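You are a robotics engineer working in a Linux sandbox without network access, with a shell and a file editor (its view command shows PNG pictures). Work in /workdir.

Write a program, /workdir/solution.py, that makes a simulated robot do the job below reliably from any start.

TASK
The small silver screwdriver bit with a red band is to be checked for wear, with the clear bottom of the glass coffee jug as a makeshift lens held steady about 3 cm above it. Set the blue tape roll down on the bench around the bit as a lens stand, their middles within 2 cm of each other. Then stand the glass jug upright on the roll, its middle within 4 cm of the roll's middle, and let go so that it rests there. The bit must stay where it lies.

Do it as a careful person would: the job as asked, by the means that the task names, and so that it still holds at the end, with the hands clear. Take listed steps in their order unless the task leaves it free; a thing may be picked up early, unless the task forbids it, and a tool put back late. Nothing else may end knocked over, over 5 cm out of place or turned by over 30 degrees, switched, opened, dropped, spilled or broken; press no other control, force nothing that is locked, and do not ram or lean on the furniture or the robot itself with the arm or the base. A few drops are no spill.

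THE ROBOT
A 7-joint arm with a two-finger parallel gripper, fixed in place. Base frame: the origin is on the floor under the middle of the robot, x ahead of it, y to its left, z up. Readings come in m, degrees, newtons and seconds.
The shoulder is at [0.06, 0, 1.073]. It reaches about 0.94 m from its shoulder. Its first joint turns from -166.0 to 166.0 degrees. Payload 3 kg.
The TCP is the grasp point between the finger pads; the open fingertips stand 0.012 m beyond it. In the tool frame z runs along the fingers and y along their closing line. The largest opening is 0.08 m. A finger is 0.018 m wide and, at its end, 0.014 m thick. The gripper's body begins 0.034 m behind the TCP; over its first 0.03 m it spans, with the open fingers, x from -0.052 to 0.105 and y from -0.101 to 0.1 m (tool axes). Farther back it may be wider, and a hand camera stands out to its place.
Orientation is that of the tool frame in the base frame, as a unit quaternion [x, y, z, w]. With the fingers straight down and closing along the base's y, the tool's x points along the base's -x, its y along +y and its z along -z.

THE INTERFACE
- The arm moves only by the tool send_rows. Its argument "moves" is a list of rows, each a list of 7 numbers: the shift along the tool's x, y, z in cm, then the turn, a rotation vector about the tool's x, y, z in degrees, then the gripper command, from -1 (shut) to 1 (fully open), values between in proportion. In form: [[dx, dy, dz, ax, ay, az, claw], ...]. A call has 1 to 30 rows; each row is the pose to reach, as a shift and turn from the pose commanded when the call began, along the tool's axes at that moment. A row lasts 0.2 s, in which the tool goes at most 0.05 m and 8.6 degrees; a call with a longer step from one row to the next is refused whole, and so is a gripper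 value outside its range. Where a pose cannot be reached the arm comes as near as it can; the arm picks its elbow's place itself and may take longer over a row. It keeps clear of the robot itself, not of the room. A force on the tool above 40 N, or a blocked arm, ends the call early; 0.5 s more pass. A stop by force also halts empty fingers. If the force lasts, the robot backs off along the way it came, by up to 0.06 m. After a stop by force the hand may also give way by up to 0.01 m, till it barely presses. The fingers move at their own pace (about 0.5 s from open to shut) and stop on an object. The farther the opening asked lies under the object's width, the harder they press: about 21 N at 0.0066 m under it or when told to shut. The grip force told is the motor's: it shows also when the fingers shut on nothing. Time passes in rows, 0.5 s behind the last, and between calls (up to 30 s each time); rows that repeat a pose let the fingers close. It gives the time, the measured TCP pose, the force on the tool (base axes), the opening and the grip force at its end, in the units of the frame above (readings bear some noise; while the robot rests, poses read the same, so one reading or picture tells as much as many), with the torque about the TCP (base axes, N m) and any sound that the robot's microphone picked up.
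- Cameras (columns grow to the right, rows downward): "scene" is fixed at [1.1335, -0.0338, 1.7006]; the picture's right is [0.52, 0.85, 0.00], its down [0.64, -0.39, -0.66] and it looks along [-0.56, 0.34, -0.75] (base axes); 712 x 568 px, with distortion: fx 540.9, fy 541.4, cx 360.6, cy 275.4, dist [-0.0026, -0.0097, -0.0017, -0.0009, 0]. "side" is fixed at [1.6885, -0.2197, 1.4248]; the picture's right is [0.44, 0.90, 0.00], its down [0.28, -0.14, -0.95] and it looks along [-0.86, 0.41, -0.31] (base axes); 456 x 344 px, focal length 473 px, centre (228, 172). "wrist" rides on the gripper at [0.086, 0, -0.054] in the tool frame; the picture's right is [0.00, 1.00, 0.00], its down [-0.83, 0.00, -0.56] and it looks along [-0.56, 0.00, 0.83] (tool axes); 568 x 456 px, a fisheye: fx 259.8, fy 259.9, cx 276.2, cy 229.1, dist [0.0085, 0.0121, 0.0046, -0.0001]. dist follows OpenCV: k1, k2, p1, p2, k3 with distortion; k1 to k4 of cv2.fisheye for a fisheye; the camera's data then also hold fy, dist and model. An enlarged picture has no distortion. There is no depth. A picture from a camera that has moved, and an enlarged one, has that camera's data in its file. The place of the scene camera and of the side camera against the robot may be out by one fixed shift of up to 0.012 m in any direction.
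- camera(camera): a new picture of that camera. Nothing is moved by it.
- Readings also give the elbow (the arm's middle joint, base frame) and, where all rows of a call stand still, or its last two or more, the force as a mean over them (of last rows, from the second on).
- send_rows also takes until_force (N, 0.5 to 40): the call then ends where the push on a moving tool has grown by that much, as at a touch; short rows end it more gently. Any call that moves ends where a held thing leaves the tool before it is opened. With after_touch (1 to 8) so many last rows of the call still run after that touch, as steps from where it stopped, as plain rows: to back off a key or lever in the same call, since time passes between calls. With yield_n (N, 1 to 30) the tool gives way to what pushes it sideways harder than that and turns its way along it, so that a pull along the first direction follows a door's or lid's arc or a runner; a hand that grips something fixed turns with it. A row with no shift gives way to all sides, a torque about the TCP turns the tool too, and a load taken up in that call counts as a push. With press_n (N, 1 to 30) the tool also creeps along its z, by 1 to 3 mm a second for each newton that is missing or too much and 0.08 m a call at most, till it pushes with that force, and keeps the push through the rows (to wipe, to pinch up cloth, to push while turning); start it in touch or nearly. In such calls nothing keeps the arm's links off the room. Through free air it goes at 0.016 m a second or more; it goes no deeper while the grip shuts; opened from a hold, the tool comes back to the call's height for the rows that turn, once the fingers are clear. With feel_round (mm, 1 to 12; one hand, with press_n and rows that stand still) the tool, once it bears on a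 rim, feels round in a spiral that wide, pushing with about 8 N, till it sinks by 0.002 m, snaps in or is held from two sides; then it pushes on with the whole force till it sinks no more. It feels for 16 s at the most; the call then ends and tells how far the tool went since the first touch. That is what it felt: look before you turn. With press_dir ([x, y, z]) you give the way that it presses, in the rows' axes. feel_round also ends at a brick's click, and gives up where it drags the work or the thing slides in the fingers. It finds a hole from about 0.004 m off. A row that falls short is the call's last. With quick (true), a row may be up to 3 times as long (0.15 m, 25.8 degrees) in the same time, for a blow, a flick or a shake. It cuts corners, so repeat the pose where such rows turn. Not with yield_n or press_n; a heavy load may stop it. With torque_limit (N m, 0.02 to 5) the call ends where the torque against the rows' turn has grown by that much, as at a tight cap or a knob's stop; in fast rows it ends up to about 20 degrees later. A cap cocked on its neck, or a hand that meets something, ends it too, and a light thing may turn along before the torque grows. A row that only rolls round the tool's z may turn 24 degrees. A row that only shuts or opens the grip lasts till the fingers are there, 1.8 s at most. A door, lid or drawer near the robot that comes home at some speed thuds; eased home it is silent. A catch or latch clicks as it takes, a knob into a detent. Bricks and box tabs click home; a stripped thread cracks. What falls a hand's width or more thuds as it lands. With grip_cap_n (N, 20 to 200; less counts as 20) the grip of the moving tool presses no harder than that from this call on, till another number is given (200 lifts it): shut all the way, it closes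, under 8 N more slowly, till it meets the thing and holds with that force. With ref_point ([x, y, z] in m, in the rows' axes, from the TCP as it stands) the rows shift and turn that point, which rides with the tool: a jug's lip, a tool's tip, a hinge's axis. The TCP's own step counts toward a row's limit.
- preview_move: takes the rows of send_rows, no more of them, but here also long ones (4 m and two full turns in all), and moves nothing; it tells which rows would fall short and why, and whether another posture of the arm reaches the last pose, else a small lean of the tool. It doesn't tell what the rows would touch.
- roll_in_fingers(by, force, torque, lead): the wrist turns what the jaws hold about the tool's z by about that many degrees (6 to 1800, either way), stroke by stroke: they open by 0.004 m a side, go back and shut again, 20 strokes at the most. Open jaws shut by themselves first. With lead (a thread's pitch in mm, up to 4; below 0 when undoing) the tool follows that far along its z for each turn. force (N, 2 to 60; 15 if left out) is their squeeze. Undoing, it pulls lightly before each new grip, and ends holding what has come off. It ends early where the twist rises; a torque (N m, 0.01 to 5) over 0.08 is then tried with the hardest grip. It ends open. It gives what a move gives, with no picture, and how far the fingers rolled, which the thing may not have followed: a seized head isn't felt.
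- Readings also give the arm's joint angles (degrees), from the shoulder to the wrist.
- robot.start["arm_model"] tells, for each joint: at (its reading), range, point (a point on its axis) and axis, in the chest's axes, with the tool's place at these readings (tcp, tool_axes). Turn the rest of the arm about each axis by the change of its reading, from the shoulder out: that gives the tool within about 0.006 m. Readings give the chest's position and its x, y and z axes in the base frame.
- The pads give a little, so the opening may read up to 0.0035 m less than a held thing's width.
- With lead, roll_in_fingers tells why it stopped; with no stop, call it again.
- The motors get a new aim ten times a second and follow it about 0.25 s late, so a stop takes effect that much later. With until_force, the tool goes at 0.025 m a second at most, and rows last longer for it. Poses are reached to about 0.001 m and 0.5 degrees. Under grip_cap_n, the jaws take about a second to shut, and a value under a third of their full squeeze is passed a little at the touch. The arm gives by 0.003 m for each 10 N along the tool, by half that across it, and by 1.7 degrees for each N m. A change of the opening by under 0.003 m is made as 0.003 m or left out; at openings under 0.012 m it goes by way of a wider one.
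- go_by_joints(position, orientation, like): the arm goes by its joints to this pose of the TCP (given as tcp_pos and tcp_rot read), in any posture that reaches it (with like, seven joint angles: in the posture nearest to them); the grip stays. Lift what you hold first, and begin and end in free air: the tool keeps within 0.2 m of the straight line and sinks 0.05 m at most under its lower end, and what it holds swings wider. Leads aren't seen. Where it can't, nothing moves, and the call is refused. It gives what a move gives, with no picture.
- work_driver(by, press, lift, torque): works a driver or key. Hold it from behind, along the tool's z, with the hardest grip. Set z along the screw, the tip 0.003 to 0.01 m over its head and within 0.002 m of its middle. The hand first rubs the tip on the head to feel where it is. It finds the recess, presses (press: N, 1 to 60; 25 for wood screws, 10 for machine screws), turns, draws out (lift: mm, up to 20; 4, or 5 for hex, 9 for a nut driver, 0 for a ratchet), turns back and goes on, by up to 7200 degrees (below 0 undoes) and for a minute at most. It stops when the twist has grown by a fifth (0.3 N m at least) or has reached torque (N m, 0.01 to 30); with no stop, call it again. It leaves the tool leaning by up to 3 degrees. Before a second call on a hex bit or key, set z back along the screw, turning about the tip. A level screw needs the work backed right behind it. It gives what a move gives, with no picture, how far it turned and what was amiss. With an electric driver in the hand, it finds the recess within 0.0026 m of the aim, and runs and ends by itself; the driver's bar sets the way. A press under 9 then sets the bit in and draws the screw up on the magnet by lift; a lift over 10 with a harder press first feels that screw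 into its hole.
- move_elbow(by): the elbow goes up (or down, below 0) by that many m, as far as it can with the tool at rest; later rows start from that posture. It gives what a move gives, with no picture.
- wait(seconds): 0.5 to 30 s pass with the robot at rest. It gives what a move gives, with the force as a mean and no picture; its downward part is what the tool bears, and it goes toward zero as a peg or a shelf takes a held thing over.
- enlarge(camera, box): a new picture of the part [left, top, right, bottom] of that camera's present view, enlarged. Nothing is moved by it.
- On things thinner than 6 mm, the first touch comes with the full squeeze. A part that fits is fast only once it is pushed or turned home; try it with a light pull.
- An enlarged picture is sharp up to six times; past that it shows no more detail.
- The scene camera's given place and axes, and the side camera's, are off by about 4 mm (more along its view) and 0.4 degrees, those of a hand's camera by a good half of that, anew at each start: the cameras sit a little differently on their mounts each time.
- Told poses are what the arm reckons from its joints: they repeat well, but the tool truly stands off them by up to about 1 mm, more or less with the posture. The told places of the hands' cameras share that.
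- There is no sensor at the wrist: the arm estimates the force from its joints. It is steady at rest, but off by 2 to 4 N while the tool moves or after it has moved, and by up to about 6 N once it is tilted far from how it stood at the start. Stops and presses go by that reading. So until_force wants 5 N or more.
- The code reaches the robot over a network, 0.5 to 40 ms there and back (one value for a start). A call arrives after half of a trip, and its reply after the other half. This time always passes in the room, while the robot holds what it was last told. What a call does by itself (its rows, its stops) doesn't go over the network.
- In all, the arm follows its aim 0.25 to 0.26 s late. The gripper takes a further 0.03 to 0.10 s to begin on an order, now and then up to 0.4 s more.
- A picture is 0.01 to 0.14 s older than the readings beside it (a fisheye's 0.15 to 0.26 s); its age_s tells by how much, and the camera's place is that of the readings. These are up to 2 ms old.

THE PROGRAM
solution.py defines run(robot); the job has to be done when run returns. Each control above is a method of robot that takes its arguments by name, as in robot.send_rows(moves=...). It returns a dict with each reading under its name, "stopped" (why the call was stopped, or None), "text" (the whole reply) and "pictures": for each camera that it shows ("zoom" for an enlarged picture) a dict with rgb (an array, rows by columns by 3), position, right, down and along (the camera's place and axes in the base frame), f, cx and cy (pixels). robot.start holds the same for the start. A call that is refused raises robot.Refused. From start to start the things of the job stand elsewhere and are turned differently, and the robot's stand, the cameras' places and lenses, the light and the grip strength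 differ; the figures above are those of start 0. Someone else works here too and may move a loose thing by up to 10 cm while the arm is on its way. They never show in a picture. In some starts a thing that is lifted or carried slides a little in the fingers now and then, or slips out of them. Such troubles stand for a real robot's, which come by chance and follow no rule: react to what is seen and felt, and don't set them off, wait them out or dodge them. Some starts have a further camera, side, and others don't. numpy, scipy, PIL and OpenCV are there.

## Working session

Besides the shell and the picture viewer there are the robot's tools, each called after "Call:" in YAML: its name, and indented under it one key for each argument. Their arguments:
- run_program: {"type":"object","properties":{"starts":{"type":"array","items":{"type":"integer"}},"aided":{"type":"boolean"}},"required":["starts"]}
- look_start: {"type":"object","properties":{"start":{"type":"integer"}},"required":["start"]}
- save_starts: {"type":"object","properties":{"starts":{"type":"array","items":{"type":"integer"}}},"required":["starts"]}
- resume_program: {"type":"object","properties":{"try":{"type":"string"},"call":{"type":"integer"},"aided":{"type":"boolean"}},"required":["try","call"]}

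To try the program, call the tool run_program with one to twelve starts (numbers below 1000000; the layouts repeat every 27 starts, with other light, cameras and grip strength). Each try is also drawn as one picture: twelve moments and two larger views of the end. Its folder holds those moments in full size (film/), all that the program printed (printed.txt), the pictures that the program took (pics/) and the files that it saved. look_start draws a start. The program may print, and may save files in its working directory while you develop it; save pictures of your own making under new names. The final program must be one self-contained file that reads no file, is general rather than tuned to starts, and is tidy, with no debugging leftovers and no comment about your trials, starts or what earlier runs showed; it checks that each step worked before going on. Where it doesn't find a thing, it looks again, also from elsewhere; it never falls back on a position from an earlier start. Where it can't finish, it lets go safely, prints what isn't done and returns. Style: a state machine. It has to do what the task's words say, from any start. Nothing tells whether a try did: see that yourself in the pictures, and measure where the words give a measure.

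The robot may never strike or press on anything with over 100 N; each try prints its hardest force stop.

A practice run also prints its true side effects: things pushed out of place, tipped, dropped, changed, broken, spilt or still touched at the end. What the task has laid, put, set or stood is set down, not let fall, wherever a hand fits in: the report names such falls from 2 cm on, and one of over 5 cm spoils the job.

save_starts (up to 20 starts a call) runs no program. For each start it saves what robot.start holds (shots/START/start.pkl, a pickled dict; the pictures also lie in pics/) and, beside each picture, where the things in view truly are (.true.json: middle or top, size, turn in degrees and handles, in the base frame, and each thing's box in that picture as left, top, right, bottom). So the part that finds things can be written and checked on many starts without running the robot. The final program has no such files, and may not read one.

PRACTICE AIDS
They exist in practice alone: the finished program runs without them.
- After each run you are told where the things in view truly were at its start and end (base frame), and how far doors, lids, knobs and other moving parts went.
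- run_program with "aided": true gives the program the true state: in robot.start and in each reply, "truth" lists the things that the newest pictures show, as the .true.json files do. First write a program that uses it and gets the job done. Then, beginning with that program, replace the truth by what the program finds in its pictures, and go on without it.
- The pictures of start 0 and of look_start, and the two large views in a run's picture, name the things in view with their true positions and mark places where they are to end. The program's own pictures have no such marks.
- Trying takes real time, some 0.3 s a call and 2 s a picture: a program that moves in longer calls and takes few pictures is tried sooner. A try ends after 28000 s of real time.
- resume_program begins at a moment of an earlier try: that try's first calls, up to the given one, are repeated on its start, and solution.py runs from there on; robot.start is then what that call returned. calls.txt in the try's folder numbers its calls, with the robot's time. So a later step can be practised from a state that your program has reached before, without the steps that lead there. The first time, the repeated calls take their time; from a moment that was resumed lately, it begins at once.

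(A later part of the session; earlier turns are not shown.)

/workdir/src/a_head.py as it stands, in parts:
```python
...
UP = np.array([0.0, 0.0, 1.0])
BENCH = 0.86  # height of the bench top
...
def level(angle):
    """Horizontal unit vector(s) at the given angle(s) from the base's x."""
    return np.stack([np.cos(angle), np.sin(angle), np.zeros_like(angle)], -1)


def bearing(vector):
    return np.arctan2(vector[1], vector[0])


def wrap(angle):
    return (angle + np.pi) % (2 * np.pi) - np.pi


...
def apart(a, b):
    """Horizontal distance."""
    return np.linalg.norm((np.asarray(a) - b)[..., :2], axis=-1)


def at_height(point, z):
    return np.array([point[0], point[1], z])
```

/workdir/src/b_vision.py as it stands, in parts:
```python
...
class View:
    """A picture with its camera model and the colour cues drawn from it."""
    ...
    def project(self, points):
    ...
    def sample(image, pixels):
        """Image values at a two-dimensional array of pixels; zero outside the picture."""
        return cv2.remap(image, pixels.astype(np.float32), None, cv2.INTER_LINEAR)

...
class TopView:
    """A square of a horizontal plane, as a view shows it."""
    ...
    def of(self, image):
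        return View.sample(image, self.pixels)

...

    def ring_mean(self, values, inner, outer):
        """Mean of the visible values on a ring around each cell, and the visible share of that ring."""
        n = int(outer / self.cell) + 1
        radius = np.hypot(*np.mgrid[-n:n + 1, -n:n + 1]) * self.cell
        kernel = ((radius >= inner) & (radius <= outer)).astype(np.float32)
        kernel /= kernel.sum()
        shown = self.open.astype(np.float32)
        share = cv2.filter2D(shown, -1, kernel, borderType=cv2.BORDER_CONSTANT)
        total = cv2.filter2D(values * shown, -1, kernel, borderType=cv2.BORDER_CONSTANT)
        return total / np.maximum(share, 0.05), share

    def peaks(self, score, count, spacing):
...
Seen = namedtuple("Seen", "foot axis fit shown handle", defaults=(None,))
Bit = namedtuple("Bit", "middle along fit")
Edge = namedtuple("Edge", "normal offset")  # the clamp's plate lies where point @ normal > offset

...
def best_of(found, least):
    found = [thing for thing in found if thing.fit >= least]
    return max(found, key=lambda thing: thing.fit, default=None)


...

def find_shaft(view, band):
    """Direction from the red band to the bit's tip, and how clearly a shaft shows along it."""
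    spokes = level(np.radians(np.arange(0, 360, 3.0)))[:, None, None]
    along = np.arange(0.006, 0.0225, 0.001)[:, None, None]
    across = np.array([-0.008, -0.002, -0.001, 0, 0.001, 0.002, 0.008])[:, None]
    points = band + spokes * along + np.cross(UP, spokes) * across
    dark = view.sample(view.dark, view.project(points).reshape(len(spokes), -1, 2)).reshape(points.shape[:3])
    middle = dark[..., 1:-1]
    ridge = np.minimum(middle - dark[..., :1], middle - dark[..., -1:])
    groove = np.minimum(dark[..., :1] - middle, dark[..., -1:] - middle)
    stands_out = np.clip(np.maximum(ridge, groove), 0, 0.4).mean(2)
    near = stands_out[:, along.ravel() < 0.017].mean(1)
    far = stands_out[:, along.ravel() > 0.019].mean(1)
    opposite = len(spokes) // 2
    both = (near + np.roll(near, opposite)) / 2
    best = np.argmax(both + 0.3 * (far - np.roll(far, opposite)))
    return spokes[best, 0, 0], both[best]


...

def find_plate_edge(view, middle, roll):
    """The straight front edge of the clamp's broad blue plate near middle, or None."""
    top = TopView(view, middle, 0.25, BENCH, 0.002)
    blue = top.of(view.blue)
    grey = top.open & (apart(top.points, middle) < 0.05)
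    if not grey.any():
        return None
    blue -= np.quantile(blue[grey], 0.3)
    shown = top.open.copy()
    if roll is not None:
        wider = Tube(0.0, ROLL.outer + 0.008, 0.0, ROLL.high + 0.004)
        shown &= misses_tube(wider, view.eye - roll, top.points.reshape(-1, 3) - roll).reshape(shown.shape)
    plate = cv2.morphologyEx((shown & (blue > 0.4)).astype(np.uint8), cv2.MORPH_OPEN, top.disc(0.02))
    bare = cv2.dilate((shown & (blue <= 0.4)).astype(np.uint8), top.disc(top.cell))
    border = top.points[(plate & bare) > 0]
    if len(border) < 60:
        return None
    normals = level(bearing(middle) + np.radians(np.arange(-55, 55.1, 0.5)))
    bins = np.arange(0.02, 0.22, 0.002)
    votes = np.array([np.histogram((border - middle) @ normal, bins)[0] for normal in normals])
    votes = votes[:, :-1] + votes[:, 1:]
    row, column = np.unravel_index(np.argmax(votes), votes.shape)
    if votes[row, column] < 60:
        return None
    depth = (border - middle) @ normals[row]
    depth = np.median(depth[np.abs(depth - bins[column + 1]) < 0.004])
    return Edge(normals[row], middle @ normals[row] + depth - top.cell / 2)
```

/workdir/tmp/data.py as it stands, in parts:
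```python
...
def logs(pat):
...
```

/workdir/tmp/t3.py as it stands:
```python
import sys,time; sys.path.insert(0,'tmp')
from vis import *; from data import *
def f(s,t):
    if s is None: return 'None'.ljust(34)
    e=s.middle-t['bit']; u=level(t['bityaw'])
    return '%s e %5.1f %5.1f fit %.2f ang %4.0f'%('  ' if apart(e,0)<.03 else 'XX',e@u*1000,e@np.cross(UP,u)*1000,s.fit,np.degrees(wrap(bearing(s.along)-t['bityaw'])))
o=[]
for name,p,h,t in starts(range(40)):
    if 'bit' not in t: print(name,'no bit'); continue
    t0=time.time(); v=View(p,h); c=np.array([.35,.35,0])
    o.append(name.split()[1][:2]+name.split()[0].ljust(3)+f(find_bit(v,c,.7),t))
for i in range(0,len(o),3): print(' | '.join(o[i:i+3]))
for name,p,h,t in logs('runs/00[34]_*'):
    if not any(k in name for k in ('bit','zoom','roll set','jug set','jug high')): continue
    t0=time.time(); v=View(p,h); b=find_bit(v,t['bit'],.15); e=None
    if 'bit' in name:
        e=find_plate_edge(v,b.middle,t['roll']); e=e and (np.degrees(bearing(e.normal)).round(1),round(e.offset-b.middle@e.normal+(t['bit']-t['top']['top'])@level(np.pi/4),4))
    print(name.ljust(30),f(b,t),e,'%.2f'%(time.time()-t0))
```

```bash
cd /workdir; python3 - <<'E'
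s=open('src/b_vision.py').read()
a=s.index("def find_shaft"); b=s.index("def find_plate_edge")
s=s[:a]+'''def shaft_contrast(view, band):
    """How clearly a thin straight shaft runs through the point."""
    spokes = level(np.radians(np.arange(0, 180, 4.0)))[:, None, None]
    along = np.r_[-16:-5, 6:17][:, None, None] * 0.001
    across = np.array([-8, -2, -1, 0, 1, 2, 8])[:, None] * 0.001
    points = band + spokes * along + np.cross(UP, spokes) * across
    dark = view.sample(view.dark, view.project(points).reshape(len(spokes), -1, 2)).reshape(points.shape[:3])
    left, right = dark[..., 1:-1] - dark[..., :1], dark[..., 1:-1] - dark[..., -1:]
    stands_out = np.maximum(np.minimum(left, right), np.minimum(-left, -right))
    return np.clip(stands_out, 0, 0.4).mean((1, 2)).max()


def find_bit(view, middle, half):
    """The bit lying on the bench within half of middle, or None: a lone red spot on a grey shaft."""
    top = TopView(view, middle, half + 0.02, BENCH + 0.004, 0.001 if half < 0.3 else 0.0015)
    red = top.of(np.maximum(view.red, 0)) * top.open
    spot, share = top.ring_mean(red, 0, 0.0025)
    ground = cv2.dilate(red, top.ring(0.013, 0.016).astype(np.uint8))
    found = []
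    for peak in top.peaks((spot - ground - 0.05) * (share > 0.9) * (ground < 0.3), 4, 0.02):
        distance = apart(top.points, peak)
        near, around = distance < 0.007, ground[distance < 0.001].min()
        redness = red[near].max() - around
        weights = np.clip(red[near] - around - redness / 2, 0, None) + 1e-9
        band = weights @ top.points[near] / weights.sum()
        fit = min(redness / 0.4, 1) * min(0.5 + shaft_contrast(view, band) / 0.15, 1)
        found.append(Seen(at_height(band, BENCH), UP, fit, 1.0))
    return best_of(found, 0.0)


'''+s[b:]
s=s.replace('''    def ring_mean(self, values, inner, outer):
        """Mean of the visible values on a ring around each cell, and the visible share of that ring."""
        n = int(outer / self.cell) + 1
        radius = np.hypot(*np.mgrid[-n:n + 1, -n:n + 1]) * self.cell
        kernel = ((radius >= inner) & (radius <= outer)).astype(np.float32)
''','''    def ring(self, inner, outer):
        n = int(outer / self.cell) + 1
        radius = np.hypot(*np.mgrid[-n:n + 1, -n:n + 1]) * self.cell
        return (radius >= inner) & (radius <= outer)

    def ring_mean(self, values, inner, outer):
        """Mean of the visible values on a ring around each cell, and the visible share of that ring."""
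        kernel = self.ring(inner, outer).astype(np.float32)
''')
s=s.replace('Bit = namedtuple("Bit", "middle along fit")\n','')
open('src/b_vision.py','w').write(s)
s=open('src/a_head.py').read()
import re
s=re.sub(r'BAND_OFFSET.*\n','',s); open('src/a_head.py','w').write(s)
s=open('tmp/t3.py').read()
s=s.replace("s.middle","s.foot").replace("b.middle","b.foot").replace(" ang %4.0f'","'").replace(",np.degrees(wrap(bearing(s.along)-t['bityaw'])))",")").replace("'None'.ljust(34)","'None'.ljust(25)")
open('tmp/t3.py','w').write(s)
E
cat src/a_head.py src/b_vision.py > tmp/vis.py; python3 tmp/t3.py
cat > tmp/t4.py <<'E'
import sys,time; sys.path.insert(0,'tmp')
from vis import *; from data import *
ims=[]
for name,p,h,t in logs('runs/00[34]_*'):
    if 'bit low' not in name: continue
    v=View(p,h); top=TopView(v,t['bit'],.25,BENCH,.001)
    a=(top.of(v.rgb)*(.4+.6*top.open[...,None]))[:,:,::-1]; b=np.clip(top.of(v.blue)*128+100,0,255)
    ims.append(np.vstack([a,np.dstack([b]*3),cv2.resize((v.rgb*(.5+.5*v.open[...,None]))[:,:,::-1],(501,402))]))
cv2.imwrite('tmp/m.png',np.hstack(ims))
E
python3 tmp/t4.py
```

```text
sc0     e  13.7  -5.2 fit 0.83 | wr0     e  -6.3  -5.1 fit 0.60 | si0  XX e 924.9 640.0 fit 0.44
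sc1     e   2.7   3.0 fit 1.00 | wr1     e   2.3   2.2 fit 1.00 | si1  XX e 399.0 -365.0 fit 0.42
sc2     e   8.8   7.6 fit 1.00 | wr2     e   0.8  -3.8 fit 1.00 | si2     e -18.4   7.0 fit 0.65
sc3     e -11.9  -1.1 fit 1.00 | wr3     e   6.2  -2.3 fit 1.00 | si3  XX e -269.6 -345.3 fit 0.56
sc4     e  10.7   2.0 fit 1.00 | wr4     e   4.0   7.0 fit 0.62 | si4     e  -7.7  -0.2 fit 1.00
sc5     e   0.7   2.2 fit 1.00 | wr5     e   4.4   1.5 fit 1.00 | si5     e  -5.8  -0.1 fit 1.00
sc6     e   3.3  -5.6 fit 1.00 | wr6     e   0.5   0.7 fit 1.00 | si6     e  13.6   2.7 fit 1.00
sc7     e  11.5   5.7 fit 1.00 | wr7     e  -0.5   0.3 fit 1.00 | si7     e  -5.5  14.3 fit 1.00
sc8     e  -3.2  12.3 fit 1.00 | wr8     e   2.8  -0.7 fit 1.00 | si8     e   6.4   3.9 fit 0.85
sc9     e   2.2  -0.9 fit 1.00 | wr9     e   1.7  -0.5 fit 1.00 | si9     e   8.4 -11.9 fit 1.00
sc10    e   3.8  -2.3 fit 1.00 | wr10    e   6.8   3.0 fit 1.00 | si10    e -22.0  -4.9 fit 1.00
sc11    e  11.8   4.4 fit 1.00 | wr11    e  -2.5   2.7 fit 1.00 | si11 XX e -291.3 210.1 fit 0.35
sc12    e   6.0   1.7 fit 1.00 | wr12    e   0.3   1.7 fit 1.00 | si12    e  -7.1   5.0 fit 1.00
sc13    e  14.6  -2.5 fit 1.00 | wr13    e  -0.4  -0.2 fit 0.77 | si13    e  12.6 -12.7 fit 1.00
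sc14    e   9.7  -2.9 fit 1.00 | wr14    e   1.5   2.0 fit 1.00 | si14    e   7.7  -0.8 fit 0.93
sc15    e  -2.4 -12.4 fit 1.00 | wr15    e   2.2  -2.9 fit 1.00 | si15    e  -4.2  -1.4 fit 0.76
sc16    e  13.1  -0.7 fit 1.00 | wr16    e   1.1   5.6 fit 0.62 | si16    e  10.0  -9.3 fit 0.46
sc17    e   5.6   2.6 fit 1.00 | wr17    e   0.3   4.2 fit 1.00 | si17    e   7.2   2.1 fit 0.87
sc18    e   4.9   4.1 fit 1.00 | wr18    e   2.8   1.9 fit 0.93 | si18    e -11.1   8.8 fit 1.00
sc19    e   0.4  -2.4 fit 1.00 | wr19    e   5.3  -1.8 fit 0.73 | si19    e   8.5   0.9 fit 1.00
sc20    e   4.2 -11.8 fit 1.00 | wr20    e  -6.8  -5.6 fit 0.44 | si20    e   4.6  -0.4 fit 0.55
sc21    e  -6.2  -7.8 fit 1.00 | wr21    e   4.6   1.1 fit 1.00 | si21    e   5.2   2.1 fit 1.00
sc22    e  13.4   1.8 fit 1.00 | wr22    e  -0.0   2.6 fit 1.00 | si22    e  17.1  -3.6 fit 1.00
sc23    e   8.2  -3.9 fit 1.00 | wr23    e   6.4   3.9 fit 0.82 | si23    e  14.3  -8.0 fit 0.62
sc24    e  -0.8 -13.3 fit 1.00 | wr24    e  -3.1   3.2 fit 1.00 | si24 XX e 203.2 -133.9 fit 0.42
sc25    e  -3.1  -3.6 fit 1.00 | wr25    e   2.0   1.2 fit 1.00 | si25    e -14.0  -8.4 fit 1.00
sc26    e  23.3  -1.3 fit 1.00 | wr26    e   0.2  -0.7 fit 1.00 | si26    e   7.4  -5.1 fit 1.00
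sc27    e  -0.5   2.1 fit 1.00 | wr27    e   4.8   4.9 fit 1.00 | si27    e   3.4   2.3 fit 0.88
sc28    e   8.2  -4.1 fit 1.00 | wr28    e   2.2   2.5 fit 1.00 | si28    e   4.3   4.2 fit 0.37
sc29 XX e 131.3 -308.7 fit 1.00 | wr29    e   9.6   4.4 fit 0.65 | si29    e   6.4   4.4 fit 1.00
sc30    e  24.7   0.6 fit 1.00 | wr30    e   3.1   8.8 fit 1.00 | si30    e  22.6 -10.6 fit 0.33
sc31    e   9.6  -2.3 fit 1.00 | wr31    e   1.8   1.9 fit 1.00 | si31 XX e 402.6 -552.4 fit 1.00
sc32    e  -9.6   6.3 fit 1.00 | wr32    e  12.1  10.0 fit 1.00 | si32    e   5.4  -0.0 fit 1.00
sc33    e   2.9  -5.6 fit 1.00 | wr33    e   3.2  -1.5 fit 1.00 | si33    e  -5.6   0.9 fit 1.00
sc34    e  -0.8   5.8 fit 1.00 | wr34 XX e 167.7 447.6 fit 0.23 | si34    e  -9.9   3.7 fit 0.68
sc35    e  -1.1  -6.2 fit 1.00 | wr35    e   4.7   3.0 fit 1.00 | si35    e  -5.1   3.0 fit 1.00
sc36    e  -3.3  -8.0 fit 1.00 | wr36    e   2.6   0.1 fit 1.00 | si36 XX e -252.8 -380.5 fit 1.00
sc37    e   7.9  -6.9 fit 1.00 | wr37    e   2.7   4.6 fit 1.00 | si37    e -11.3  -1.5 fit 1.00
sc38    e  11.4  -3.6 fit 1.00 | wr38    e  -3.0  -0.6 fit 1.00 | si38    e  -4.9   6.4 fit 1.00
sc39    e  -3.0  -0.9 fit 1.00 | wr39    e   0.6   1.7 fit 1.00 | si39    e  -7.0  -3.9 fit 1.00
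003_start0 2 bit high wrist       e   0.6  -2.3 fit 1.00 (np.float64(45.4), np.float64(0.1092)) 0.09
003_start0 4 bit low wrist        e   1.2   0.1 fit 1.00 (np.float64(45.4), np.float64(0.1092)) 0.06
003_start0 5 zoom zoom            e   1.2  -0.5 fit 1.00 None 0.03
003_start0 21 roll set wrist   None                      None 0.02
003_start0 24 jug high wrist      e   4.0  -0.2 fit 1.00 None 0.04
003_start0 43 jug set wrist       e  -1.4   2.4 fit 0.86 None 0.04
004_start1 2 bit high wrist       e   1.0  -0.1 fit 1.00 (np.float64(44.9), np.float64(0.108)) 0.08
004_start1 4 bit low wrist        e   1.7   2.8 fit 1.00 (np.float64(44.8), np.float64(0.1064)) 0.07
004_start1 5 zoom zoom            e   1.4   2.2 fit 1.00 None 0.02
004_start1 21 roll set wrist      e   0.8   2.1 fit 0.73 None 0.03
004_start1 24 jug high wrist      e  -2.3   1.1 fit 1.00 None 0.04
004_start1 43 jug set wrist       e   1.9   4.5 fit 1.00 None 0.06
004_start2 2 bit high wrist       e   2.1  -5.1 fit 1.00 (np.float64(45.4), np.float64(0.1078)) 0.08
004_start2 4 bit low wrist        e   3.1  -3.0 fit 1.00 (np.float64(44.9), np.float64(0.1074)) 0.10
004_start2 5 zoom zoom            e   2.9  -4.3 fit 1.00 None 0.04
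004_start2 21 roll set wrist      e   3.4  -1.2 fit 0.93 None 0.05
004_start2 24 jug high wrist      e   1.0  -4.1 fit 1.00 None 0.06
004_start2 43 jug set wrist       e   1.7  -3.4 fit 1.00 None 0.03
004_start3 2 bit high wrist       e   1.7  -0.8 fit 1.00 (np.float64(44.7), np.float64(0.1084)) 0.07
004_start3 4 bit low wrist        e   1.9  -0.2 fit 1.00 None 0.06
004_start3 5 zoom zoom            e   2.2  -0.5 fit 1.00 None 0.03
004_start3 21 roll set wrist      e   1.9   2.7 fit 0.98 None 0.03
004_start3 24 jug high wrist      e   5.0  -0.3 fit 1.00 None 0.03
004_start3 43 jug set wrist       e   1.8   1.0 fit 1.00 None 0.05[ WARN:0@0.540] global loadsave.cpp:1063 imwrite_ Unsupported depth image for selected encoder is fallbacked to CV_8U.
```

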